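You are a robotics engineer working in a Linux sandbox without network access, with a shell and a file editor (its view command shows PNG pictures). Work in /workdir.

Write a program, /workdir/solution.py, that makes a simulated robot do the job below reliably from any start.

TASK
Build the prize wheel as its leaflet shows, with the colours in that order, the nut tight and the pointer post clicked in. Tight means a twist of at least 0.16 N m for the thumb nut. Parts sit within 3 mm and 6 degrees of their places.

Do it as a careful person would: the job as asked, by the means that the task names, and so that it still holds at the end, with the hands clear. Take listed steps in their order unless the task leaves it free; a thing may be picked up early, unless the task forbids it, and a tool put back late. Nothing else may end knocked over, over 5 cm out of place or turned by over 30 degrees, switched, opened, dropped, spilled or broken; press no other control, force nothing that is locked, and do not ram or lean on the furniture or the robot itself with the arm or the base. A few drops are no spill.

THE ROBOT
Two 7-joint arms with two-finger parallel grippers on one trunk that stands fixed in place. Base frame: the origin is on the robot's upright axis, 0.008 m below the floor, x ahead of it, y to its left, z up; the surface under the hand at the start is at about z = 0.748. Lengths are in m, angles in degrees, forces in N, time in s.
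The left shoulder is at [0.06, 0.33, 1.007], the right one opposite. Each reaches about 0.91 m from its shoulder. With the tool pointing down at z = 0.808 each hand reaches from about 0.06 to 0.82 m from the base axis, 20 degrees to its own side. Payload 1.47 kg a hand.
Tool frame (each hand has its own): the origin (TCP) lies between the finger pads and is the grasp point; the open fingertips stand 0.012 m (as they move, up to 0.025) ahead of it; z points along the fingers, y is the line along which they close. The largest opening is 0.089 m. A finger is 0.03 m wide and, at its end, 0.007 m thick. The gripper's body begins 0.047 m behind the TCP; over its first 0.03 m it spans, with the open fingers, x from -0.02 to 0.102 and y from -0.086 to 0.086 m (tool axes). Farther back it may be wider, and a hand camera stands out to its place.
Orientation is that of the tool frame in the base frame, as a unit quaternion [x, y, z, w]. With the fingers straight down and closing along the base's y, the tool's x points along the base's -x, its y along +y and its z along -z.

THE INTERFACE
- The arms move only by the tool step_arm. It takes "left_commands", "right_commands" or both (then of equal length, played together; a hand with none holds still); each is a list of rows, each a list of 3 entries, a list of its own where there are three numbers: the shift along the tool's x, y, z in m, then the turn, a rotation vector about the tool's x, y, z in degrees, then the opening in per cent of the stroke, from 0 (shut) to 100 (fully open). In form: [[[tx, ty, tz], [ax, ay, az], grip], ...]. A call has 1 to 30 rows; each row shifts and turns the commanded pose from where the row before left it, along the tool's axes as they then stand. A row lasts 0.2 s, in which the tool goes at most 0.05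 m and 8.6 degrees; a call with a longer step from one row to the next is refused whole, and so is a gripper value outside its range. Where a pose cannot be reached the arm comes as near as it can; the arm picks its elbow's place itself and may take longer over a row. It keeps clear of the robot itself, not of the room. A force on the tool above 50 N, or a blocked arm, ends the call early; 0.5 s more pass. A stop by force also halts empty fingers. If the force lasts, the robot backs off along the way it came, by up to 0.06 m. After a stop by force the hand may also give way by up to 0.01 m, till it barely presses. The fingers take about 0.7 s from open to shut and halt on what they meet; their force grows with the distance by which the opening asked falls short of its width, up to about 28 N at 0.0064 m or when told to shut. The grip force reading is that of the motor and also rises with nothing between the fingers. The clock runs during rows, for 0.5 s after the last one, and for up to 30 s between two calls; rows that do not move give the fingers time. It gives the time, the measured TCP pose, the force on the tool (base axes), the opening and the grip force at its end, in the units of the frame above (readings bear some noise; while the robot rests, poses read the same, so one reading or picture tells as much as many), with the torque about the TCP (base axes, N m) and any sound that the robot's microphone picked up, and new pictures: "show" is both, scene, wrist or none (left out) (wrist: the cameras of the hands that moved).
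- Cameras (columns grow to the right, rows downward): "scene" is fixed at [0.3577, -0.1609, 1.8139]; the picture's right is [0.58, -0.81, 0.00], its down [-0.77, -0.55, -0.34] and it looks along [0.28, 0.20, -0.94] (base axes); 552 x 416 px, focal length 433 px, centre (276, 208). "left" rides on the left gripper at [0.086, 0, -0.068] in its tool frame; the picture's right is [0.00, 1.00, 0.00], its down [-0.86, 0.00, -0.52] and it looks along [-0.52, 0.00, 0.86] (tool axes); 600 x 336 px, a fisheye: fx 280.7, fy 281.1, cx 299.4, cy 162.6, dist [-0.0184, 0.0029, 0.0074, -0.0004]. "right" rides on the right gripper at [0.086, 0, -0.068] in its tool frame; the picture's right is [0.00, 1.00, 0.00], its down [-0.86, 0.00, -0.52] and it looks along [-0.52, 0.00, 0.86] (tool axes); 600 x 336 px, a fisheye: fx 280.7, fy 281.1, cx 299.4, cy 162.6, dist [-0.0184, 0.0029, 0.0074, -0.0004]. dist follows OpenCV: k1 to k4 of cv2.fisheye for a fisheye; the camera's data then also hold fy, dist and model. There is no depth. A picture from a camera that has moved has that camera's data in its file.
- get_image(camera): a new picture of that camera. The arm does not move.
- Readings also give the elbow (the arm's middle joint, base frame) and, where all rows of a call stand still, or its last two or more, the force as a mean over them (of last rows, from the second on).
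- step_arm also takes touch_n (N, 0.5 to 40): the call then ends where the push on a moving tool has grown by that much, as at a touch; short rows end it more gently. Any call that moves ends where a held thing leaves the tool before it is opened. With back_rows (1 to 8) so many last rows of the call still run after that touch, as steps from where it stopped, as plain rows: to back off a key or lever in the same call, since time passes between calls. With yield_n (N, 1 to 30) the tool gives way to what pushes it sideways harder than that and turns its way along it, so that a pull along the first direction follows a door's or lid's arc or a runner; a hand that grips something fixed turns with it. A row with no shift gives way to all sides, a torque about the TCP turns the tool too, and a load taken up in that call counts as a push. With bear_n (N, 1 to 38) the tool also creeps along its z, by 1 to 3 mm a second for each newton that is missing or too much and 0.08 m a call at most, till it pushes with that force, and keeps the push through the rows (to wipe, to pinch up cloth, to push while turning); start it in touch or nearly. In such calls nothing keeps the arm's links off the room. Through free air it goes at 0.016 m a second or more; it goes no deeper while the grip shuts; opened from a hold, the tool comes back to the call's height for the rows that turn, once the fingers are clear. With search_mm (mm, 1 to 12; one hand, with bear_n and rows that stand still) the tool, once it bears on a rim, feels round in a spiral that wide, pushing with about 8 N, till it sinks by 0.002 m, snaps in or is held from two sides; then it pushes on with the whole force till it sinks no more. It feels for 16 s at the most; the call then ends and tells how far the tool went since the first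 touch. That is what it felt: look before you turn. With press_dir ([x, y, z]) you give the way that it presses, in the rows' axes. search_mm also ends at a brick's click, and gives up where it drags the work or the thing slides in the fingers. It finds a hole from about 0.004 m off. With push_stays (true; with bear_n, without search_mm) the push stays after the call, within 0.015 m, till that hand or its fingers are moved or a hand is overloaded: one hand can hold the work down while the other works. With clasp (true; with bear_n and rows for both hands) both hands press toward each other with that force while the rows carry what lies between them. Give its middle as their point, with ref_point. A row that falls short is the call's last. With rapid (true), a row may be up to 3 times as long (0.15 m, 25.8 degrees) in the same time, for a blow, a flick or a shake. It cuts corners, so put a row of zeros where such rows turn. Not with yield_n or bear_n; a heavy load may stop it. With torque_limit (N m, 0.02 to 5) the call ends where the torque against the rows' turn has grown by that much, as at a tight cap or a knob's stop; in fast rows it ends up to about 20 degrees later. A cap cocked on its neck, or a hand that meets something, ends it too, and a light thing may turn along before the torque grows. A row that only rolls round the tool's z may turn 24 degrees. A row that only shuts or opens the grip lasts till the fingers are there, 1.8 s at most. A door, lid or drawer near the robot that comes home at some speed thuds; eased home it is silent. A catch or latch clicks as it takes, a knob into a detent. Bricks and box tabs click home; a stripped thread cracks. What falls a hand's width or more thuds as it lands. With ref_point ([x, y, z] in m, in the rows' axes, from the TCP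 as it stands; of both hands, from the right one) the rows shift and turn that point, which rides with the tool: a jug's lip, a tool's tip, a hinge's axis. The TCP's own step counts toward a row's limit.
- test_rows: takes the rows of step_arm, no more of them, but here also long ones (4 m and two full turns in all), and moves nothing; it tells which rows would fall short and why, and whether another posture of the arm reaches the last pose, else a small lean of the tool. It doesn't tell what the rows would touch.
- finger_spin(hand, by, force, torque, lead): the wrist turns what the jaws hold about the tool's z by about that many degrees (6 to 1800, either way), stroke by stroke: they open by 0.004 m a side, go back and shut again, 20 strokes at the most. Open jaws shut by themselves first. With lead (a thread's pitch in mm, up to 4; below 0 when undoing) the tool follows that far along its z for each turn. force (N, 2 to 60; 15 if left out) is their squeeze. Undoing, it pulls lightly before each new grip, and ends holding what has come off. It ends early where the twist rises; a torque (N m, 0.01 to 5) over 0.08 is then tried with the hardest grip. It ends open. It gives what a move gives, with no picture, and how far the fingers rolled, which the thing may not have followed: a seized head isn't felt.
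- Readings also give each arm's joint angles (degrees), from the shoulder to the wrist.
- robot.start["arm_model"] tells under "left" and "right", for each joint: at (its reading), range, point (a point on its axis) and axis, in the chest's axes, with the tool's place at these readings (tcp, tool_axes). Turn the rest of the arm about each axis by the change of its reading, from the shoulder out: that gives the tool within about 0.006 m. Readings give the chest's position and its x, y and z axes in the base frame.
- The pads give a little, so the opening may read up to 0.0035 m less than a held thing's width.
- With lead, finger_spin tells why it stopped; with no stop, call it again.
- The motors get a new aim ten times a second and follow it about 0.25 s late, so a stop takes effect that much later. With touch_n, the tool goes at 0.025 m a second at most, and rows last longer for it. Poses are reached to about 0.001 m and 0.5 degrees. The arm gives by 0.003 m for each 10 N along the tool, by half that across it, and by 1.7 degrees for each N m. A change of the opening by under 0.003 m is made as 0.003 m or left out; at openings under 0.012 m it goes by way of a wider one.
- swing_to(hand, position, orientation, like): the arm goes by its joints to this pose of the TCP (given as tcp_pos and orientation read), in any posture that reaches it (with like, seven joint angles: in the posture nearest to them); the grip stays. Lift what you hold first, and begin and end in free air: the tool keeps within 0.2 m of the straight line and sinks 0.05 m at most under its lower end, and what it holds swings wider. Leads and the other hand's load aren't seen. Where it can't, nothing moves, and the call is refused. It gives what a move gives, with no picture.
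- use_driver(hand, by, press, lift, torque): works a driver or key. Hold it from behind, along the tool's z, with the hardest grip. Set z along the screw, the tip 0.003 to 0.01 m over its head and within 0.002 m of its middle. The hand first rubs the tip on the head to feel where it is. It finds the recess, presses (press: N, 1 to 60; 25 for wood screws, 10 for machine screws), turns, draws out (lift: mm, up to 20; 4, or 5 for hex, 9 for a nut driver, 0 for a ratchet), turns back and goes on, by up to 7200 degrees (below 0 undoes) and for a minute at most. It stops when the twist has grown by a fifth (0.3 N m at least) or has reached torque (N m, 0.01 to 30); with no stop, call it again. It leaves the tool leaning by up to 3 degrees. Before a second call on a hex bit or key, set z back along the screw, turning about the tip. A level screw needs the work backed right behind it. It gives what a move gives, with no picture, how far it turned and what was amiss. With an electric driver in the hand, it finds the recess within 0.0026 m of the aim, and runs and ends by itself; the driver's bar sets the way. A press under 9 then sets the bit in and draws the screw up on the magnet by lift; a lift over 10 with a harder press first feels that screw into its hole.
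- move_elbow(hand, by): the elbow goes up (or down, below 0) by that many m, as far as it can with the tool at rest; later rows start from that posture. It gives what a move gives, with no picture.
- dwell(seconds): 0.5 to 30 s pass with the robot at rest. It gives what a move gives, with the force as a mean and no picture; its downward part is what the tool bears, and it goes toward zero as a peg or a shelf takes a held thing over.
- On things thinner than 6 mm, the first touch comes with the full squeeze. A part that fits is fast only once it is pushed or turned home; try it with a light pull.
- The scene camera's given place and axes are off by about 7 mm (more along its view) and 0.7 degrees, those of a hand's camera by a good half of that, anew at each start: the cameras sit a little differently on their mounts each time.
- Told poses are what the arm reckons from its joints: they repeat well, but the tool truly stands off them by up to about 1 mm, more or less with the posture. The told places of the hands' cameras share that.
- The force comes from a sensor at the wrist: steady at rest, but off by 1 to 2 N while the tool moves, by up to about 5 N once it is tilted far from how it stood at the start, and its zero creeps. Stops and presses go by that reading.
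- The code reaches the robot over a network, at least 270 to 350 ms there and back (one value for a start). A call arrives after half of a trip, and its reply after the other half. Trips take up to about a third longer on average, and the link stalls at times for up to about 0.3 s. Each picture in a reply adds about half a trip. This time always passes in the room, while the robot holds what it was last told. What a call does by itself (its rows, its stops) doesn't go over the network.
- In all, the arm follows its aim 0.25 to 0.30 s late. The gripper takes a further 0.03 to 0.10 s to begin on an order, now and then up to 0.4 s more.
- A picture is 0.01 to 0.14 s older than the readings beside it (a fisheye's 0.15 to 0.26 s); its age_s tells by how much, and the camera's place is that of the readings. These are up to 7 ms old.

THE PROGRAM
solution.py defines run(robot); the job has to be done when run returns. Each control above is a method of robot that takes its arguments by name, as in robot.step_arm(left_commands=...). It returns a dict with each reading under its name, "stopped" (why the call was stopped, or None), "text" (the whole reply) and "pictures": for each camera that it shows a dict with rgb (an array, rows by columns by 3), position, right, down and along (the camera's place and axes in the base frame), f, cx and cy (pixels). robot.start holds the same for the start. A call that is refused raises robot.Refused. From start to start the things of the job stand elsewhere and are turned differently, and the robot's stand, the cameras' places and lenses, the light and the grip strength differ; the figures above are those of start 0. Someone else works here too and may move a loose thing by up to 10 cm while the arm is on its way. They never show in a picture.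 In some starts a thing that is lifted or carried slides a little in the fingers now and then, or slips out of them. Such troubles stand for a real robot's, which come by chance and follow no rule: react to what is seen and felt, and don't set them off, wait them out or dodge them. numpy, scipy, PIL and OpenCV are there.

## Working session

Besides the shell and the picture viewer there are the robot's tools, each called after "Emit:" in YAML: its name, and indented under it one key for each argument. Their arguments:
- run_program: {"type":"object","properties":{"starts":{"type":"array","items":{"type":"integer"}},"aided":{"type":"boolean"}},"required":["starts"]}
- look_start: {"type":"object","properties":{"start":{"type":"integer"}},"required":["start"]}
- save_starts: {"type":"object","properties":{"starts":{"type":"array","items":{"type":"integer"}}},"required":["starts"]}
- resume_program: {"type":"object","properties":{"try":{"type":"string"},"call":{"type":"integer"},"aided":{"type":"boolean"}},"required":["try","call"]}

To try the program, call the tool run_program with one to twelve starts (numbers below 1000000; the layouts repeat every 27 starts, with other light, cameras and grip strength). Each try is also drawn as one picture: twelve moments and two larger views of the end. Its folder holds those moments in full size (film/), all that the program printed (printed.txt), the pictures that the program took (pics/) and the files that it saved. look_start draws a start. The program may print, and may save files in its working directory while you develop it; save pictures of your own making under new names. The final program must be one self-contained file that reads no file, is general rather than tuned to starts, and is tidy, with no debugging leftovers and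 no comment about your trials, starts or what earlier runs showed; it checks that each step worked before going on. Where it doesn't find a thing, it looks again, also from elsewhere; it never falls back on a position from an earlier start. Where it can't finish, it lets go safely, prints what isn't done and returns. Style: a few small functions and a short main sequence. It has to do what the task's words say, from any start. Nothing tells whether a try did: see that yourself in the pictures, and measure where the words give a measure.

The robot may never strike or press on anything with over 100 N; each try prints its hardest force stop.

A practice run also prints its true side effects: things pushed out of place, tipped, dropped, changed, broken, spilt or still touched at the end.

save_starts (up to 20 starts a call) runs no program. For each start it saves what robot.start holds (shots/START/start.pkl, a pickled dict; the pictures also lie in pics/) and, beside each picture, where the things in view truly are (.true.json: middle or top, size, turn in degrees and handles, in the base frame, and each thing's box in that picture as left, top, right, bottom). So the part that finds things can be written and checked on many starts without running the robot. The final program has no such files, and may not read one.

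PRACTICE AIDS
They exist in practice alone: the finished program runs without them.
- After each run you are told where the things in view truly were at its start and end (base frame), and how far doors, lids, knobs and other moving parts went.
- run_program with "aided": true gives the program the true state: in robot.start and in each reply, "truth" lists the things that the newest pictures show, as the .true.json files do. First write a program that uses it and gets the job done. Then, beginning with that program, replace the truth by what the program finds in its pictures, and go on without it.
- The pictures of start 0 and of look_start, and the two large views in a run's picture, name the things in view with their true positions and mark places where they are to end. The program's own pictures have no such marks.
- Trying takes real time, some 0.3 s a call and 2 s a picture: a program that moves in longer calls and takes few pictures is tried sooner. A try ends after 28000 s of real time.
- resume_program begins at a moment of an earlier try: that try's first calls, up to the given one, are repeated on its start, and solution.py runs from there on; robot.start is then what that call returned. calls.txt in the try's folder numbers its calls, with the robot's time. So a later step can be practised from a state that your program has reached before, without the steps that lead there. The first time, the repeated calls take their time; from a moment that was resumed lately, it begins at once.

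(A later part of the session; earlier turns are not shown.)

View /workdir/v/a.png

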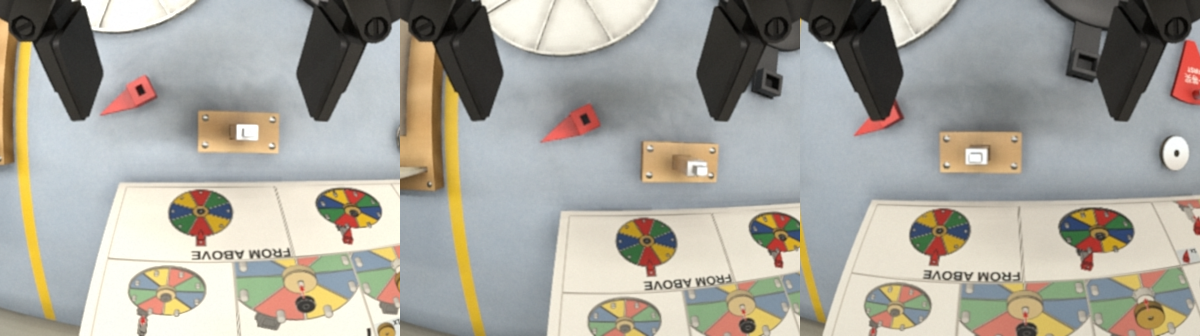

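```bash
cd /workdir && wc -l src/*.py && cat src/e_bench.py
```

```text
  119 src/a_camera.py
  115 src/b_parts.py
  173 src/c_vision.py
  122 src/d_arm.py
  348 src/e_bench.py
  412 src/f_job.py
  150 src/z_dev.py
 1439 total


# ---------------------------------------------------------------- the bench and the ways across it

WEDGE_COLOURS = ('red', 'yellow', 'green', 'blue')


class Bench:
    """What is known of the work place. Things are listed in the order in which they are best told apart."""

    def __init__(self, robot):
        self.arms = [Arm(robot, 'right'), Arm(robot, 'left')]
        self.top, self.axes, self.half_width, self.clutter, self.snags = 745, flat(), 500, None, []
        self.foot, self.disc = Thing('foot', FOOT, 'black'), Thing('disc', DISC, 'white')
        self.leaflet, self.holder = Thing('leaflet', LEAFLET, 'paper'), Thing('holder', HOLDER, 'wood')
        self.wedges = [Thing(colour + ' wedge', WEDGE, colour) for colour in WEDGE_COLOURS * 2]
        self.cover, self.pointer = Thing('cover', COVER, 'brass'), Thing('pointer', POINTER, 'red')
        self.bearing, self.nut = Thing('bearing', BEARING, 'steel'), Thing('nut', NUT, 'black')
        self.post = Thing('post', POST, 'steel')
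        self.things = [self.foot, self.disc, self.leaflet, *self.wedges, self.cover, self.holder, self.post,
                       self.pointer, self.bearing, self.nut]
        self.built = [self.foot]

    def others(self, *things):
        return [thing for thing in self.things if thing.pose is not None and thing not in things]

    def wheel(self):
        return [thing for thing in self.built if thing in (self.disc, *self.wedges, self.cover)]

    def stand(self):
        return [thing for thing in self.built if thing not in self.wheel()]

    def astray(self, thing):
        """Whether it lies or leans on something else."""
        return thing.shape is not POST and not np.allclose(thing.pose[2], (0, 0, 1, self.top), atol=0.01)

    def beyond(self, points):
        """How far the points lie over a neighbour's place."""
        return abs(apply(inv(self.axes), points)[..., 1]) - self.half_width

    def room(self, points, *ignored, limit=40):
        """How far each point is from the nearest thing."""
        room = np.full(len(points), float(limit))
        for thing in self.others(*ignored):
            local = apply(inv(thing.pose), points)
            near = (norm(local[:, :2], axis=1) < thing.shape.radius + limit) & (local[:, 2] < thing.shape.height + limit)
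            room[near] = np.minimum(room[near], thing.distance(points[near]))
        return room

    def clearance(self, points, *ignored):
        """The least distance of the points from the things and from what the neighbours may have standing there."""
        neighbours = np.maximum(40 - self.beyond(points), points[:, 2] - self.top - 170)
        if self.clutter:
            aside = self.clutter.query(points[:, :2], distance_upper_bound=50)[0]
            neighbours = np.where(aside > CELL, np.maximum(neighbours, aside), neighbours)
        leaflet = np.inf if self.leaflet.pose is None else self.leaflet.distance(points).min() - 5
        return min(self.room(points, *ignored).min(), leaflet, max(neighbours.min(), neighbours.min() / 2))

    def bare_spots(self, margin, *ignored):
        spots = lattice(np.arange(300, 800, 10), np.arange(-400, 450, 10), [self.top])
        return spots[(self.room(spots, *ignored, limit=margin) >= margin) & (self.beyond(spots) < -margin)]

    def free_spot(self, margin, *ignored):
        """A bare spot that both hands reach with ease."""
        spots = self.bare_spots(margin, *ignored)
        if not len(spots):
            raise Trouble('there is no room on the table')
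        return spots[norm(spots[:, :2] - (500, 0), axis=1).argmin()]


def stance(arm, pose, roll=None):
    """The numbers that tool_pose takes, the yaw counted through as the wrist's roll is."""
    roll = arm.side * arm.posture(pose)[0][6] if roll is None else roll
    near = arm.azimuth(pose[:3, 3]) + roll
    yaw = near + wrap(bearing_of(pose[:, 1]) + 90 - near)
    return np.array([*pose[:3, 3], yaw, bearing_of((-pose[2, 2], pose[2, 0])), -np.degrees(np.arcsin(pose[2, 1]))])


def clear_route(bench, arm, corners):
    """Stops along the corners, raised as little as keeps the hand and its load off everything; None if there are none."""
    def swept(start, end):
        poses = [tool_pose(*place) for place in np.linspace(start, end, 2 + int(max(abs(end - start) / (15, 15, 30, 10, 10, 10))))]
        load = [apply(pose @ arm.hold, arm.load.shape.points) for pose in poses if arm.load]
        return bench.clearance(np.vstack([arm.body(pose, arm.opening) for pose in poses] + load), arm.load)

    stride, turn, margin = (130, 45, 16) if arm.load else (220, 90, 30)
    stops = corners[:1]
    for start, end in zip(corners, corners[1:]):
        legs = np.ceil(max(norm((end - start)[:3]) / stride, *abs(end - start)[3:] * (1, 2, 2) / turn))
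        stops += list(np.linspace(start, end, int(legs) + 1)[1:])
    up, lifts = np.eye(6)[2], []
    for start, end in zip(stops, stops[1:]):
        needed = min([margin] + [swept(stop, stop) - 2 for stop in (start, end) if stop is stops[0] or stop is stops[-1]])
        lifts.append(next((lift for lift in (0, 12, 25, 40, 60, 90, 130, 180, 240, 300)
                           if swept(start + lift * up, end + lift * up) >= needed), None))
    if None in lifts:
        return None
    route = [stop + max(before, after) * up for stop, before, after in zip(stops, [0, *lifts], [*lifts, 0])]
    route = route[0 if lifts[0] else 1:] + (stops[-1:] if lifts[-1] else [])
    return route if all(arm.posture(tool_pose(*stop))[2] > 1 for stop in route) else None


def travel(bench, arm, goal):
    """Goes to a pose by the shortest clear way, drawing back toward the robot first or last if need be."""
    start, end, back = stance(arm, arm.pose, arm.roll), stance(arm, goal), -np.eye(6)[0]
    if max(abs(end - start)) < 3:
        return
    routes = []
    for first, last in sorted(lattice((0, 90, 200), (0, 90, 200)), key=sum):
        if not routes or min(routes)[0] > norm((end - start)[:3]) + 100:
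            route = clear_route(bench, arm, [start, start + first * back, end + last * back, end])
            if route:
                routes.append((norm(np.diff([start, *route], axis=0)[:, :3], axis=1).sum(), len(routes), route))
    if not routes:
        raise Trouble(f'the {arm.hand} arm has no clear way')
    for stop in min(routes)[2]:
        arm.swing(tool_pose(*stop))


def park(bench, arm):
    travel(bench, arm, tool_pose(360, 500 * arm.side, bench.top + 330, 30 * arm.side, 0))


def park_both(bench):
    for arm in bench.arms:
        park(bench, arm)


def go(bench, arm, goal):
    for other in bench.arms:
        if other is not arm:
            park(bench, other)
    travel(bench, arm, goal)


def look(bench, arm, pose=None):
    """A view from that pose, with its colours taken against the bare table's."""
    if pose is not None:
        go(bench, arm, pose)
    view = arm.view()
    table = view.tones(bench.bare_spots(15))
    if len(table) > 20:
        arm.table_tone = np.median(table, 0)
    view.tone -= arm.table_tone
    return view


def look_down(bench, place, aside=0):
    """A wide view of a place from above, by the nearer hand."""
    arm = bench.arms[int(place[1, 3] > 0)]
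    arm.grip = FULL_OPENING
    out = place[:2, 3] - arm.shoulder[:2]
    facing = flat(*arm.shoulder[:2], bench.top, bearing_of(out))
    return look(bench, arm, facing @ tool_pose(np.clip(norm(out) - 30, 340, 660), aside, 200, 0, 22))


# ---------------------------------------------------------------- getting to know the bench

def overview(bench, arm, aside=240):
    return [look(bench, arm, tool_pose(x, aside * arm.side, bench.top + 335, 0, tilt)) for x, tilt in ((460, 10), (580, 22), (680, 35))]


def whole_plan(bench, views):
    return Plan(views, (620, 40, bench.top), (420, 620))


def plan_round(bench, views, thing, margin):
    return Plan(views, (*thing.pose[:2, 3], bench.top), (thing.shape.radius + margin,) * 2)


def find_borders(bench, views):
    """The work place is the widest stretch of the table's colour; its sides run where that stretch is narrowest.

    Beyond them, whatever no view shows as bare table counts as a neighbour's clutter.
    """
    plans = [whole_plan(bench, some) for some in (views, *([view] for view in views))]
    masks = [plans[0].mask('table')] + [plan.mask('table') + plan.mask('shaded table') for plan in plans]
    table, *bare = (cv2.morphologyEx(np.uint8(mask), cv2.MORPH_OPEN, np.ones((7, 7))) for mask in masks)
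    _, labels, stats, _ = cv2.connectedComponentsWithStats(table)
    points = plans[0].points
    outline = cv2.convexHull(np.float32(points[labels == 1 + stats[1:, cv2.CC_STAT_AREA].argmax(), :2]))[:, 0]
    axes = min((flat(yaw=yaw) for yaw in np.arange(-20, 20, 0.25)), key=lambda axes: np.ptp(outline @ axes[:2, 1]))
    across = outline @ axes[:2, 1]
    bench.axes, bench.half_width = axes @ flat(y=(across.max() + across.min()) / 2), np.ptp(across) / 2
    bench.clutter = KDTree(points[~np.any(bare, 0) & (bench.beyond(points) > 40), :2])


def possible_places(bench, thing, plan):
    """Where in the plan a thing may be: in the work place, not inside other things, and not where one of its colour shows."""
    places = plan.points.reshape(-1, 3)
    unlike = [other for other in bench.things if other.colour not in (thing.colour, bench.leaflet.colour)]
    possible = bench.room(places + (0, 0, 2), thing, limit=5) >= (5 if plan.middle[2] < bench.top + 3 else 0)
    for height in (2, 34):
        possible &= bench.room(level(places[:, :2], bench.top + height), thing, *unlike) > 10
    aside, ahead = (-150, 550) if thing is bench.leaflet else (40, 255)
    return (possible & (bench.beyond(places) < aside) & (places[:, 0] > ahead)).reshape(plan.seen.shape)


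def guesses(bench, thing, plan):
    """Where the plan suggests that a thing stands: its shape, its pose and how far off that may be."""
    possible = possible_places(bench, thing, plan)
    if thing is bench.leaflet:
        return [(LEAFLET, plan.best_place(LEAFLET_HEM, thing.colour, possible, range(-24, 25, 2))[1], (10, 25, 0, 0, 0, 3))]
    score, pose = plan.best_place(thing.upright, thing.colour, possible)
    return [(thing.upright, pose, (6, 6, 0, 0, 0, thing.upright.twist))] if score > 0.55 else []


def wild_guesses(bench, thing, plan):
    """The same for a thing that was dropped: it may have any side up, and lie or lean on other things."""
    shapes = [thing.upright, *thing.upright.fallen]
    if thing is bench.post:
        _, shoulders = plan.raised(52).best_place(shapes.pop(0), thing.colour, possible_places(bench, thing, plan))
        yield POST, raised(shoulders, -52), (5, 5, 0, 0, 0, 20)
        yield POST, raised(bench.holder.pose, 4), (3, 3, 0, 0, 0, 0)
        yield POST, bench.foot.pose @ flat(SOCKET_RADIUS, z=10), (3, 3, 0, 0, 0, 0)
    for height in (0, 6, 16, 34):
        layer = plan.raised(height)
        layer.seen &= possible_places(bench, thing, layer)
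        for shape in shapes:
            score, pose = layer.best_place(shape, thing.colour, layer.seen)
            for lean in [] if score < 0.4 else [(0, 0), *ring(28, 8)] if height == 16 else [(0, 0)]:
                leaning = pose @ about(frame(shape.corners[0].mean(0)), (0, 0, 0, *lean, 0))
                yield shape, leaning, (6, 6, *((5, 12, 12) if height else (0, 0, 0)), shape.twist)


def doubt(bench, thing, views):
    """What speaks against the way a dropped thing seems to lie. Only its print tells which side of a wedge is up."""
    face = apply(thing.pose @ thing.shape.stand, lattice(range(-45, 0, 2), (-5, 0, 5), [3]))
    printed = any(len(tones) > 30 and np.median(tones.std(0)) > 0.1 for tones in (view.tones(face) for view in views))
    wrong_side = thing.upright is WEDGE and printed == thing.tipped()
    alone = bench.room(apply(thing.pose, thing.shape.points), thing).min() > 10
    return (0.3 if alone else 0.1) * bench.astray(thing) + 0.05 * thing.tipped() + 0.3 * wrong_side


def find(bench, thing, plan, needed=0.2, dropped=False):
    """Looks for a thing in a plan, and tells whether its edges match those in the views as well as needed."""
    trials = [(needed, thing.shape, thing.pose)]
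    twins = [other for other in bench.others(thing) if other.upright is thing.upright]
    for thing.shape, thing.pose, spread in (wild_guesses if dropped else guesses)(bench, thing, plan):
        match = fit(plan.views, [thing], spread, () if dropped else bench.others())
        if all(apart(thing.pose, twin.pose) > 10 for twin in twins):
            trials.append((match - (dropped and doubt(bench, thing, plan.views)), thing.shape, thing.pose))
    match, thing.shape, thing.pose = max(trials, key=lambda trial: trial[0])
    return match > needed


def seek(bench, thing):
    """Looks for a thing from two sides where it was last; failing that, where it seems to be in a view of the whole table."""
    handled = bool(thing.shape.grips)
    for aside, needed in ((0, 0.35), (240, 0.3), (130, 0.25), (350, 0.2)):
        if aside:
            plan = whole_plan(bench, [view for arm in bench.arms for view in overview(bench, arm, aside)])
            if find(bench, thing, plan, dropped=handled) and not handled:
                return
        if thing.pose is not None:
            plan = plan_round(bench, [look_down(bench, thing.pose, side) for side in (-45, 45)], thing, 200)
            if find(bench, thing, plan, needed, dropped=handled):
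                return
    raise Trouble(f'the {thing.name} is nowhere to be seen')


def find_all(bench, views, things):
    """Looks for the things afresh and gives those that it misses. The post is taken to stand in its holder."""
    plan, missed = whole_plan(bench, views), []
    for thing in things:
        thing.pose = None
    for thing in things:
        if thing is bench.post:
            thing.pose = None if bench.holder in missed else raised(bench.holder.pose, 4)
        elif not find(bench, thing, plan):
            missed.append(thing)
    return missed


def feel_table(bench, arm, plan):
    """The table's height, by touch at a spot that looks bare."""
    bare = cv2.distanceTransform(cv2.medianBlur(np.uint8(plan.mask('table')), 5), cv2.DIST_L2, 3) * CELL
    x, y, _ = plan.points.reshape(-1, 3)[np.argmax(bare.clip(0, 55) - norm(plan.points[..., :2] - (500, 0), axis=2) / 8)]
    arm.jaws(20)
    above = tool_pose(x, y, bench.top + 25 + fingertip(20), arm.azimuth(np.array([x, y])), 0)
    go(bench, arm, raised(above, 40))
    arm.line(above)
    if not arm.touches(raised(above, -58)):
        raise Trouble('the table was not felt')
    height = arm.pose[2, 3] - fingertip(arm.opening)
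    arm.line(raised(above, 40))
    arm.jaws(FULL_OPENING)
    return height


def calibrate(bench, arm, far_views):
    """Finds how the camera sits on the hand from views of the foot from all round."""
    for _ in range(2):
        mount, out = arm.mount.copy(), bench.foot.pose[:2, 3] - arm.shoulder[:2]
        x, y = arm.shoulder[:2] + unit(out) * min(norm(out) - 30, 680)
        views = [look(bench, arm, tool_pose(x, y, bench.top + 140, bearing_of(out) + roll, tilt))
                 for roll, tilt in ((-130, 0), (-65, 0), (0, 25), (65, 0), (130, 0))]
        if fit(far_views + views, [bench.foot], (10, 10, 0, 0, 0, 5), mount_spread=(6, 6, 15, 1, 1, 1)) > 0.5:
            return
        arm.mount[:], far_views[:] = mount, overview(bench, arm, 130)
        find(bench, bench.foot, whole_plan(bench, far_views))
    raise Trouble(f'the {arm.hand} camera does not agree with itself')


def survey(bench):
    """Finds the things roughly, then the table's height and the cameras' errors, and then the things exactly."""
    right, left = bench.arms
    views = {arm: overview(bench, arm) for arm in (left, right)}
    plan = whole_plan(bench, views[left] + views[right])
    find_borders(bench, views[left] + views[right])
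    if bench.foot in find_all(bench, views[left] + views[right], bench.things):
        seek(bench, bench.foot)
    height = feel_table(bench, right, plan)
    move(bench.others(), flat(z=height - bench.top))
    bench.top = height
    calibrate(bench, right, views[right])
    foot = bench.foot.pose
    left.bias[2] = bench.top - feel_table(bench, left, plan)
    calibrate(bench, left, views[left])
    if apart(foot, bench.foot.pose) < 6:
        left.bias[:2], bench.foot.pose = (foot - bench.foot.pose)[:2, 3], foot
    find_borders(bench, views[left] + views[right])
    for thing in find_all(bench, views[left] + views[right], bench.things[1:]):
        seek(bench, thing)
    bench.post.pose = raised(bench.holder.pose, 4)


def colours_round(view, middle, radii):
    """The colours of a wheel's eight fields, anticlockwise from its x axis; None unless each clearly comes twice."""
    colours = []
    for field in range(8):
        turns = 45 * field + np.arange(-10, 11, 5)
        points = np.array([(middle @ flat(yaw=turn) @ flat(radius))[:3, 3] for radius in radii for turn in turns])
        tones = view.tones(points)
        colours += [colour for colour in WEDGE_COLOURS if has_colour(tones, colour).sum() > 0.5 * len(points)]
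    return colours if sorted(colours) == sorted(WEDGE_COLOURS * 2) else None


def read_leaflet(bench):
    """The colours in the leaflet's view from above, anticlockwise from the pointer."""
    arm = bench.arms[0]
    for back, aside in ((170, -126), (200, -170), (190, -70)):
        view = look(bench, arm, bench.leaflet.pose @ tool_pose(-back, aside, 160, 0, 40))
        drawing = bench.leaflet.pose @ flat(-96) @ frame(turn=(0, -63.2, 0)) @ flat(44, -126)
        colours = colours_round(view, drawing, (13, 16, 19, 22, 25))
        if colours:
            return colours
    raise Trouble('the leaflet could not be read')
```

```bash
cd /workdir && cat src/f_job.py
```

```text
# ---------------------------------------------------------------- taking hold

Grasp = namedtuple('Grasp', 'cost arm tool width goal')
TILTS = (0, 10, 20, 30, 40, 50, -10)


def tool_on(turn, tilt, width, floor):
    """The tool in a part's own frame, with the part's axis on the pads and the lowest finger corner at floor."""
    aside = np.clip(tilt / 2.5, -8, 8)
    height = floor + (15 - abs(aside)) * abs(np.sin(np.radians(tilt))) + 6 * np.cos(np.radians(tilt))
    return tool_pose(0, 0, height, turn, tilt) @ frame((aside, 0, 6 - fingertip(width)))


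def stand_off(pose, height=60):
    """Where the hand waits and looks, before and after it is at that pose."""
    return raised(pose, height) @ frame((0, 0, -25))


def strain(arm, pose):
    """What speaks against a pose: a stretched arm, a wrist rolled far, a tool that leans far out of the arm's plane."""
    joints, _, spare = arm.posture(pose)
    roll, spare = abs(joints[6]), min(spare, arm.posture(stand_off(pose))[2] + 2)
    sideways = abs(pose[:3, 2] @ flat(yaw=arm.azimuth(pose[:3, 3]))[:3, 1])
    if spare < 4 or roll > 160:
        return np.inf
    return max(25 - spare, 0) / 2 + roll / 100 + max(roll - 125, 0) / 5 + 30 * max(sideways - 0.35, 0) + max(-joints[5], 0) / 3


def gape(bench, thing):
    """How much wider than a thing the fingers open to take it."""
    return 7 if thing.tipped() else 22 if bench.astray(thing) else 14


def crowding(bench, arm, pose, opening, thing):
    points = arm.body(pose, opening)
    clearance = min(bench.clearance(points, thing), apply(pose, HAND_BODY)[:, 2].min() - bench.top - 10)
    snags = sum(apart(pose, snag) < 30 and norm(between(pose, snag)[1]) < 20 for snag in bench.snags)
    return max(12 - clearance, 0) + 10 * max(3 - clearance, 0) + 15 * snags ** 2


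def best_grasp(bench, thing, base, offsets, tilts):
    """The easiest way to take a thing so that the same hand can put it at one of these offsets from the base."""
    options = []
    for arm in bench.arms:
        for turn, width, floor, drawback in thing.shape.grips:
            for tilt in tilts:
                tool = tool_on(turn, tilt, width, floor)
                cost = strain(arm, thing.pose @ tool) + abs(tilt) * (0.4 if tilt > 0 else 0.8)
                cost += drawback + apart(arm.pose, thing.pose) / 200
                if cost < np.inf:
                    options += [Grasp(cost + strain(arm, base @ offset @ tool) + abs(wrap(yaw_of(base @ offset) - yaw_of(thing.pose))) / 60,
                                      arm, tool, width, offset) for offset in offsets]
    best = Grasp(np.inf, None, None, None, None)
    for option in sorted(options, key=lambda option: option.cost):
        cost = option.cost
        for pose in (thing.pose, base @ option.goal):
            if cost < best.cost:
                cost += crowding(bench, option.arm, pose @ option.tool, option.width + gape(bench, thing), thing)
        if cost < best.cost:
            best = option._replace(cost=cost)
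    return best


def alike(thing, offset):
    """The offsets at which the thing looks the same as at this one."""
    return [offset @ flat(yaw=yaw) for yaw in range(0, 360, thing.shape.period or 30)]


def relay_grasp(bench, thing, spot):
    """The easiest way to move a thing to a spot. A tipped one gets a quarter turn back, or else is laid ready for that."""
    yaws = range(0, 360, 45)
    if thing.tipped():
        grasp = best_grasp(bench, thing, spot, [thing.shape.resting(flat(yaw=yaw) @ frame(turn=(0, 90, 0))) for yaw in yaws], (-30, 60))
        if grasp.cost < 70:
            return grasp
        yaws = (-30, 0, 30)
    return best_grasp(bench, thing, spot, [flat(yaw=yaw) for yaw in yaws], TILTS)


def locate(bench, thing, grasp):
    """Looks at a thing from close by, or else seeks it. Tells whether it lay about where it was thought to."""
    expected = thing.pose
    go(bench, grasp.arm, stand_off(expected @ grasp.tool, 110 if thing is bench.disc else 60))
    grasp.arm.grip = grasp.width + 50
    view = look(bench, grasp.arm)
    on_table = not (thing is bench.post or thing.tipped() or bench.astray(thing))
    found = (on_table and find(bench, thing, plan_round(bench, [view], thing, 110))
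             or fit([view], [thing], (4, 4, 0, 0, 0, 0), bench.others()) > (0.45 if on_table else 0.2))
    if not found:
        seek(bench, thing)
    seen_turn = yaw_of(thing.pose) - yaw_of(expected)
    least_turn = wrap(seen_turn, thing.shape.period or 1)
    thing.pose = thing.pose @ flat(yaw=least_turn - seen_turn)
    return found and apart(thing.pose, expected) < 10 and abs(least_turn) < 8


def drag_clear(bench, thing):
    """Draws a thing that lies hemmed in on the table toward free room, with the shut fingertips bearing on its top."""
    body, edges = apply(thing.pose, thing.shape.corners[0]), apply(thing.pose, thing.shape.points)
    column = np.vstack([edges, level(edges[:, :2], bench.top + 30)])
    shift = max(level(ring(30, 16), 0), key=lambda shift: sum(np.log(bench.room(column + shift * share, thing).clip(0.2)).sum()
                                                              for share in (0.3, 0.6, 1)))
    spot, places = Thing('spot', SPOT, thing.colour), level((body + body.mean(0))[:, :2] / 2, body[:, 2].max() + 12)
    spot.pose = frame(max(places, key=lambda place: bench.room(place + lattice([0], [0], range(0, 30, 6))).sum()))
    grasp = best_grasp(bench, spot, spot.pose, [frame(shift)], TILTS)
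    if grasp.cost < 150 and body[:, 2].min() < bench.top + 8 and thing.shape is not POST:
        arm, above = grasp.arm, spot.pose @ grasp.tool
        go(bench, arm, raised(above, 50))
        arm.jaws(0)
        if arm.touches(raised(above, bench.top + 3 - spot.pose[2, 3])) and arm.pose[2, 3] < above[2, 3] - 8:
            arm.line(frame(shift) @ arm.aim, 3, bear_n=4, press_dir=(-arm.aim[2, :3]).tolist())
        arm.line(raised(arm.aim, 50))


def take_hold(bench, thing, grasp):
    arm, pose = grasp.arm, thing.pose @ grasp.tool
    leeway = 11 if bench.astray(thing) or thing.tipped() else 3
    arm.grip = grasp.width + gape(bench, thing)
    if arm.touches(raised(pose, thing.shape.height + 5 + leeway), 5, 6) or arm.touches(pose, 4, 5):
        if arm.pose[2, 3] > pose[2, 3] + leeway:
            bench.snags.append(pose)
            arm.line(raised(arm.aim, 50))
            drag_clear(bench, thing)
            raise Trouble(f'the hand met something above the {thing.name}')
        arm.line(raised(arm.aim, 2))
    arm.jaws(0)
    if abs(arm.opening - grasp.width) > 6.5:
        raise Trouble(f'the fingers missed the {thing.name}')
    if thing.shape in (POST, POINTER):
        thing.pose = thing.pose @ flat(yaw=wrap(bearing_of(arm.pose[:, 1]) - yaw_of(thing.pose), 90))
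    arm.take(thing)


def lift(bench, arm, height=SPINDLE_TOP + 15):
    """Lifts the load straight up to a height above the table, and lets go if it is stuck."""
    if arm.touches(raised(arm.aim, max(bench.top + height - arm.load.pose[2, 3], 1)), 4, 7):
        arm.release()
        raise Trouble('a part is stuck')


def lift_off(bench, arm):
    """Lifts the load off the table, drawing it away from under the wheel's rim first."""
    points = apply(raised(arm.load.pose, 5), arm.load.shape.points)
    shifts = lattice(range(-40, 41, 4), range(-40, 41, 4), [0])
    free = norm((points + shifts[:, None] - bench.foot.pose[:3, 3])[..., :2], axis=2).min(1) > DISC.radius + 10
    if bench.disc in bench.built and not free[len(shifts) // 2]:
        shift = max(shifts[free], key=lambda shift: bench.room(points + shift, arm.load, limit=5).min() - norm(shift) / 5)
        arm.line(raised(arm.aim, 5))
        arm.line(frame(shift) @ arm.aim, 4)
    lift(bench, arm, 30 if arm.load is bench.post else 18)


def set_down(bench, arm, goal):
    thing = arm.load
    travel(bench, arm, raised(goal @ inv(arm.hold), 85 if thing.tipped() else 30))
    arm.touches(raised(goal @ inv(arm.hold), -15), 3)
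    arm.release()
    thing.pose = goal
    arm.line(raised(arm.aim, 50))


def fetch(bench, thing, base, offset):
    """Picks a thing up in a grasp that suits its seat; where there is none, it first sets it right at a handier spot."""
    for _ in range(8):
        grasp, spot = best_grasp(bench, thing, base.pose, alike(thing, offset), [0] if thing is bench.nut else TILTS), None
        lies_badly = bench.astray(thing) or thing.tipped()
        if lies_badly or grasp.cost > 35 and thing is not bench.post:
            place = flat(*bench.free_spot(thing.shape.radius + 25, thing))
            relay = relay_grasp(bench, thing, place)
            if lies_badly or relay.cost + 12 < grasp.cost or apart(place, thing.pose) > 100:
                grasp, spot = relay, place
        if grasp.cost > 300:
            raise Trouble(f'the {thing.name} is out of reach')
        if locate(bench, thing, grasp):
            take_hold(bench, thing, grasp)
            (lift if lies_badly else lift_off)(bench, grasp.arm)
            if spot is None:
                return grasp
            set_down(bench, grasp.arm, spot @ grasp.goal)
            if thing.tipped():
                thing.shape, thing.pose = thing.upright, thing.pose @ thing.shape.stand
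                seek(bench, thing)
    raise Trouble(f'the {thing.name} could not be taken')


def let_go(bench):
    """Puts down what a hand still holds and lifts the hands clear."""
    for arm in bench.arms:
        if arm.load:
            lift(bench, arm)
            set_down(bench, arm, flat(*bench.free_spot(arm.load.shape.radius + 25, arm.load), yaw_of(arm.load.pose)))
        elif arm.pose[2, 3] < bench.top + 130:
            arm.release()
            arm.line(raised(arm.aim, 60))
        if arm.opening < FULL_OPENING - 3:
            arm.jaws(FULL_OPENING)


# ---------------------------------------------------------------- keeping track of the work

def track(bench, view, base, shift=3, turn=8):
    """Corrects the place of the wheel or of its stand, whichever the base belongs to, and gives the match."""
    if base is bench.foot:
        return fit([view], bench.stand(), (shift, shift, 0, 0, 0, turn / 2), bench.others())
    match = fit([view], bench.wheel(), (shift, shift, 0, 0, 0, turn), bench.others())
    move(bench.stand(), flat(*(bench.disc.pose - bench.foot.pose)[:2, 3]))
    return match


def track_base(bench, view, thing, base):
    """Tells whether the base is about where it was. The disc and the pointer hide too much of theirs to tell."""
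    return thing in (bench.disc, bench.pointer) or track(bench, view, base) > 0.3


def review(bench):
    """Finds what is built so far anew, in case it was shifted or the wheel was turned. Gives the view."""
    view, foot = look_down(bench, bench.foot.pose), bench.foot.pose
    if bench.disc not in bench.built:
        stayed = fit([view], [bench.foot], (3, 3, 0, 0, 0, 3), bench.others()) > 0.45
        if not stayed and not find(bench, bench.foot, whole_plan(bench, [view])):
            seek(bench, bench.foot)
        move(bench.built[1:], bench.foot.pose @ inv(foot))
        return view
    starts = [(bench.disc.pose @ flat(yaw=turn), abs(turn) / 2000) for turn in range(-135, 181, 45)]
    fit_from(starts, [view], bench.wheel(), (15, 15, 0, 0, 0, 22), bench.others())
    if track(bench, view, bench.disc) < 0.3:
        raise Trouble('the wheel is not where it was')
    track(bench, view, bench.foot, 0, 20)
    return view


def check_hold(view, grasp):
    """Measures how the part really sits in the fingers; a tall one may have slid down and tipped."""
    thing = grasp.arm.load
    tall, turns = thing.shape in (DISC, POST), thing.shape in (DISC, WEDGE)
    starts = [(raised(thing.pose, -slid), slid / 500) for slid in ((0, 8, 18) if tall else [0])]
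    pads = thing.pose @ flat(yaw=bearing_of(grasp.tool[:, 1]) + 90)
    fit_from(starts, [view], [thing], (4, 2, 4 * tall, 0, 4 * tall, 8 * turns), pivot=pads)
    grasp.arm.take(thing)


def in_seat(bench, view, thing, base, offset, needed):
    thing.pose = base.pose @ offset
    match = fit([view], [thing], (4, 4, 0, 0, 0, {45: 22, 360: 8}.get(thing.shape.period, 0)), bench.others())
    shift, turn = between(base.pose @ offset, thing.pose)
    return match > needed and norm(shift) < (2.2 if thing.shape is WEDGE else 4) and (thing.shape.period < 360 or norm(turn) < 5)


def check_seat(bench, arm, thing, base, offset):
    """Lets go, draws the hand back and makes sure that the thing is seen in its seat, from there or from above."""
    if arm.load:
        arm.release()
    arm.line(raised(arm.aim, 30), 8)
    arm.grip = FULL_OPENING
    arm.line(stand_off(arm.aim, 30), 20)
    view = look(bench, arm)
    track_base(bench, view, thing, base)
    if not in_seat(bench, view, thing, base, offset, 0.2) and not in_seat(bench, review(bench), thing, base, offset, 0.35):
        raise Trouble(f'the {thing.name} is not in its seat')
    bench.built.append(thing)
    if thing is not bench.disc:
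        thing.pose = base.pose @ offset
    track_base(bench, view, thing, base)


# ---------------------------------------------------------------- putting together

def bring(bench, grasp, base, entry):
    """Carries the part over its seat, lines it up by eye and gives the tool's pose for the seat."""
    arm = grasp.arm
    view = look(bench, arm, raised(base.pose @ grasp.goal @ inv(arm.hold), entry + 22))
    check_hold(view, grasp)
    if not track_base(bench, view, arm.load, base):
        raise Trouble(f'the {base.name} is not where it was')
    seated = base.pose @ grasp.goal @ inv(arm.hold)
    arm.touches(raised(seated, entry + 9), 6, 5)
    return seated


def slide_on(bench, arm, seated, slack=6):
    """Lowers the part till it bears within slack of its seat, feeling for the hole wherever it catches above that."""
    for width in (3, 4, 5):
        touched = arm.touches(raised(arm.aim, seated[2, 3] - arm.aim[2, 3] - 4))
        if arm.pose[2, 3] > seated[2, 3] + slack:
            arm.press(4, search_mm=width)
        elif arm.pose[2, 3] > seated[2, 3] + 2:
            arm.press(4)
        if touched and arm.pose[2, 3] < seated[2, 3] + slack:
            return
    raise Trouble(f'the {arm.load.name} does not go on')


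def lay_in(bench, arm, seated):
    arm.touches(raised(seated, -1), 1.5, 2)


def screw_on(bench, arm, seated):
    """Starts the nut on its thread in one long turn, then spins it down till it is tight. If it binds early, it comes off again."""
    axis = flat(*arm.load.pose[:3, 3])
    travel(bench, arm, about(axis, (0, 0, 6, 0, 0, arm.azimuth(axis[:3, 3]) + 140 - yaw_of(seated))) @ arm.aim)
    slide_on(bench, arm, raised(seated, THREAD_LENGTH), 2.5)
    for _ in range(2):
        axis = flat(*arm.load.pose[:3, 3])
        arm.follow([about(axis, (0, 0, 0, 0, 0, -turn)) @ arm.aim for turn in range(10, 141, 10)], bear_n=4, torque_limit=TIGHT)
    arm.touches(raised(arm.aim, 8), 0.5)
    if arm.load.pose[2, 3] > axis[2, 3] + 2.5:
        raise Trouble('the nut did not take the thread')
    arm.release()
    whole = 360 * THREAD_LENGTH / PITCH
    rolled, stopped = arm.spin(2 * whole, torque=TIGHT)
    if 'rose to the torque' not in stopped or rolled < 0.55 * whole:
        arm.spin(-whole)
        arm.jaws(0)
        arm.load = bench.nut
        raise Trouble('the nut does not run down tight')


def click_in(bench, arm, seated):
    """Presses the post home. Where the fingers slide along it instead, they press on the shoulders beside its tenon."""
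    slide_on(bench, arm, seated, 12)
    tenon = flat(*arm.load.pose[:3, 3]) @ tool_on(*stance(arm, arm.pose)[3:5], 10, 56)
    if arm.clicks(20) or arm.clicks(32):
        return
    arm.release()
    arm.line(raised(tenon, 8))
    arm.jaws(13)
    arm.touches(raised(tenon, -15))
    clicked = arm.clicks(38) or arm.clicks(38)
    arm.jaws(30)
    if not clicked:
        raise Trouble('the post did not click')


def assemble(bench, thing, base, offset, entry, put=slide_on):
    """Brings a thing to an offset from the base; it first meets its counterpart at entry above that seat.

    After a mishap it tries once more with the same hold, or else starts afresh from wherever the thing lies.
    """
    grasp = None
    for attempt in range(7):
        try:
            if grasp and grasp.arm.load and (attempt % 2 or thing is bench.post):
                lift(bench, grasp.arm)
            else:
                if attempt:
                    grasp = None
                    let_go(bench)
                    review(bench)
                    seek(bench, thing)
                grasp = fetch(bench, thing, base, offset)
            put(bench, grasp.arm, bring(bench, grasp, base, entry))
            return check_seat(bench, grasp.arm, thing, base, offset)
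        except Trouble as trouble:
            print('Mishap:', trouble)
    raise Trouble(f'the {thing.name} could not be put in place')


def turn_wheel(bench, turn):
    """Turns the wheel by its nearest peg."""
    wedge = min(bench.wedges, key=lambda wedge: wedge.pose[0, 3])
    arc = [about(bench.disc.pose, (0, 0, 0, 0, 0, turn * share)) for share in np.linspace(0, 1, 16)[1:]]
    grasp = best_grasp(bench, wedge, arc[-1] @ wedge.pose, [flat()], TILTS)
    go(bench, grasp.arm, stand_off(wedge.pose @ grasp.tool))
    take_hold(bench, wedge, grasp)
    grasp.arm.load = None
    grasp.arm.follow([motion @ grasp.arm.aim for motion in arc], touch_n=6)
    move(bench.wheel(), arc[-1])


def set_wheel_straight(bench):
    """Has the first field face the socket, as in the leaflet, should the wheel have turned on its bearing."""
    for _ in range(5):
        try:
            let_go(bench)
            review(bench)
            turn = wrap(yaw_of(bench.foot.pose) - yaw_of(bench.disc.pose))
            if abs(turn) < 3:
                return
            turn_wheel(bench, np.clip(turn, -45, 45))
        except Trouble as trouble:
            print('Mishap:', trouble)
    let_go(bench)


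def build(bench):
    survey(bench)
    colours = read_leaflet(bench)
    assemble(bench, bench.bearing, bench.foot, flat(z=16), SPINDLE_TOP - 16)
    assemble(bench, bench.disc, bench.foot, flat(z=26), SPINDLE_TOP - 26)
    for field, colour in enumerate(colours):
        wedge = min((wedge for wedge in bench.wedges if wedge.colour == colour and wedge not in bench.built),
                    key=lambda wedge: apart(wedge.pose, bench.foot.pose))
        assemble(bench, wedge, bench.disc, flat(yaw=45 * field) @ flat(PEG_RADIUS + 1, z=5), 6, lay_in)
    assemble(bench, bench.cover, bench.disc, flat(z=13), SPINDLE_TOP - 39)
    assemble(bench, bench.nut, bench.disc, flat(z=31.5), SPINDLE_TOP - 57.5, screw_on)
    set_wheel_straight(bench)
    assemble(bench, bench.post, bench.foot, flat(SOCKET_RADIUS, z=8), 15, click_in)
    assemble(bench, bench.pointer, bench.foot, flat(SOCKET_RADIUS, z=64, yaw=180), 13)
    if colours_round(review(bench), raised(bench.disc.pose, 11), (35, 42, 49, 70)) != colours:
        raise Trouble('the colours are not as in the leaflet')


def run(robot):
    bench = Bench(robot)
    for step in (build, let_go, let_go, park_both):
        try:
            step(bench)
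        except Trouble as trouble:
            loose = [thing.name for thing in bench.things if thing not in (*bench.built, bench.leaflet, bench.holder)]
            print(f'Not done: {trouble}. Still loose: {", ".join(loose) or "nothing"}.')
```

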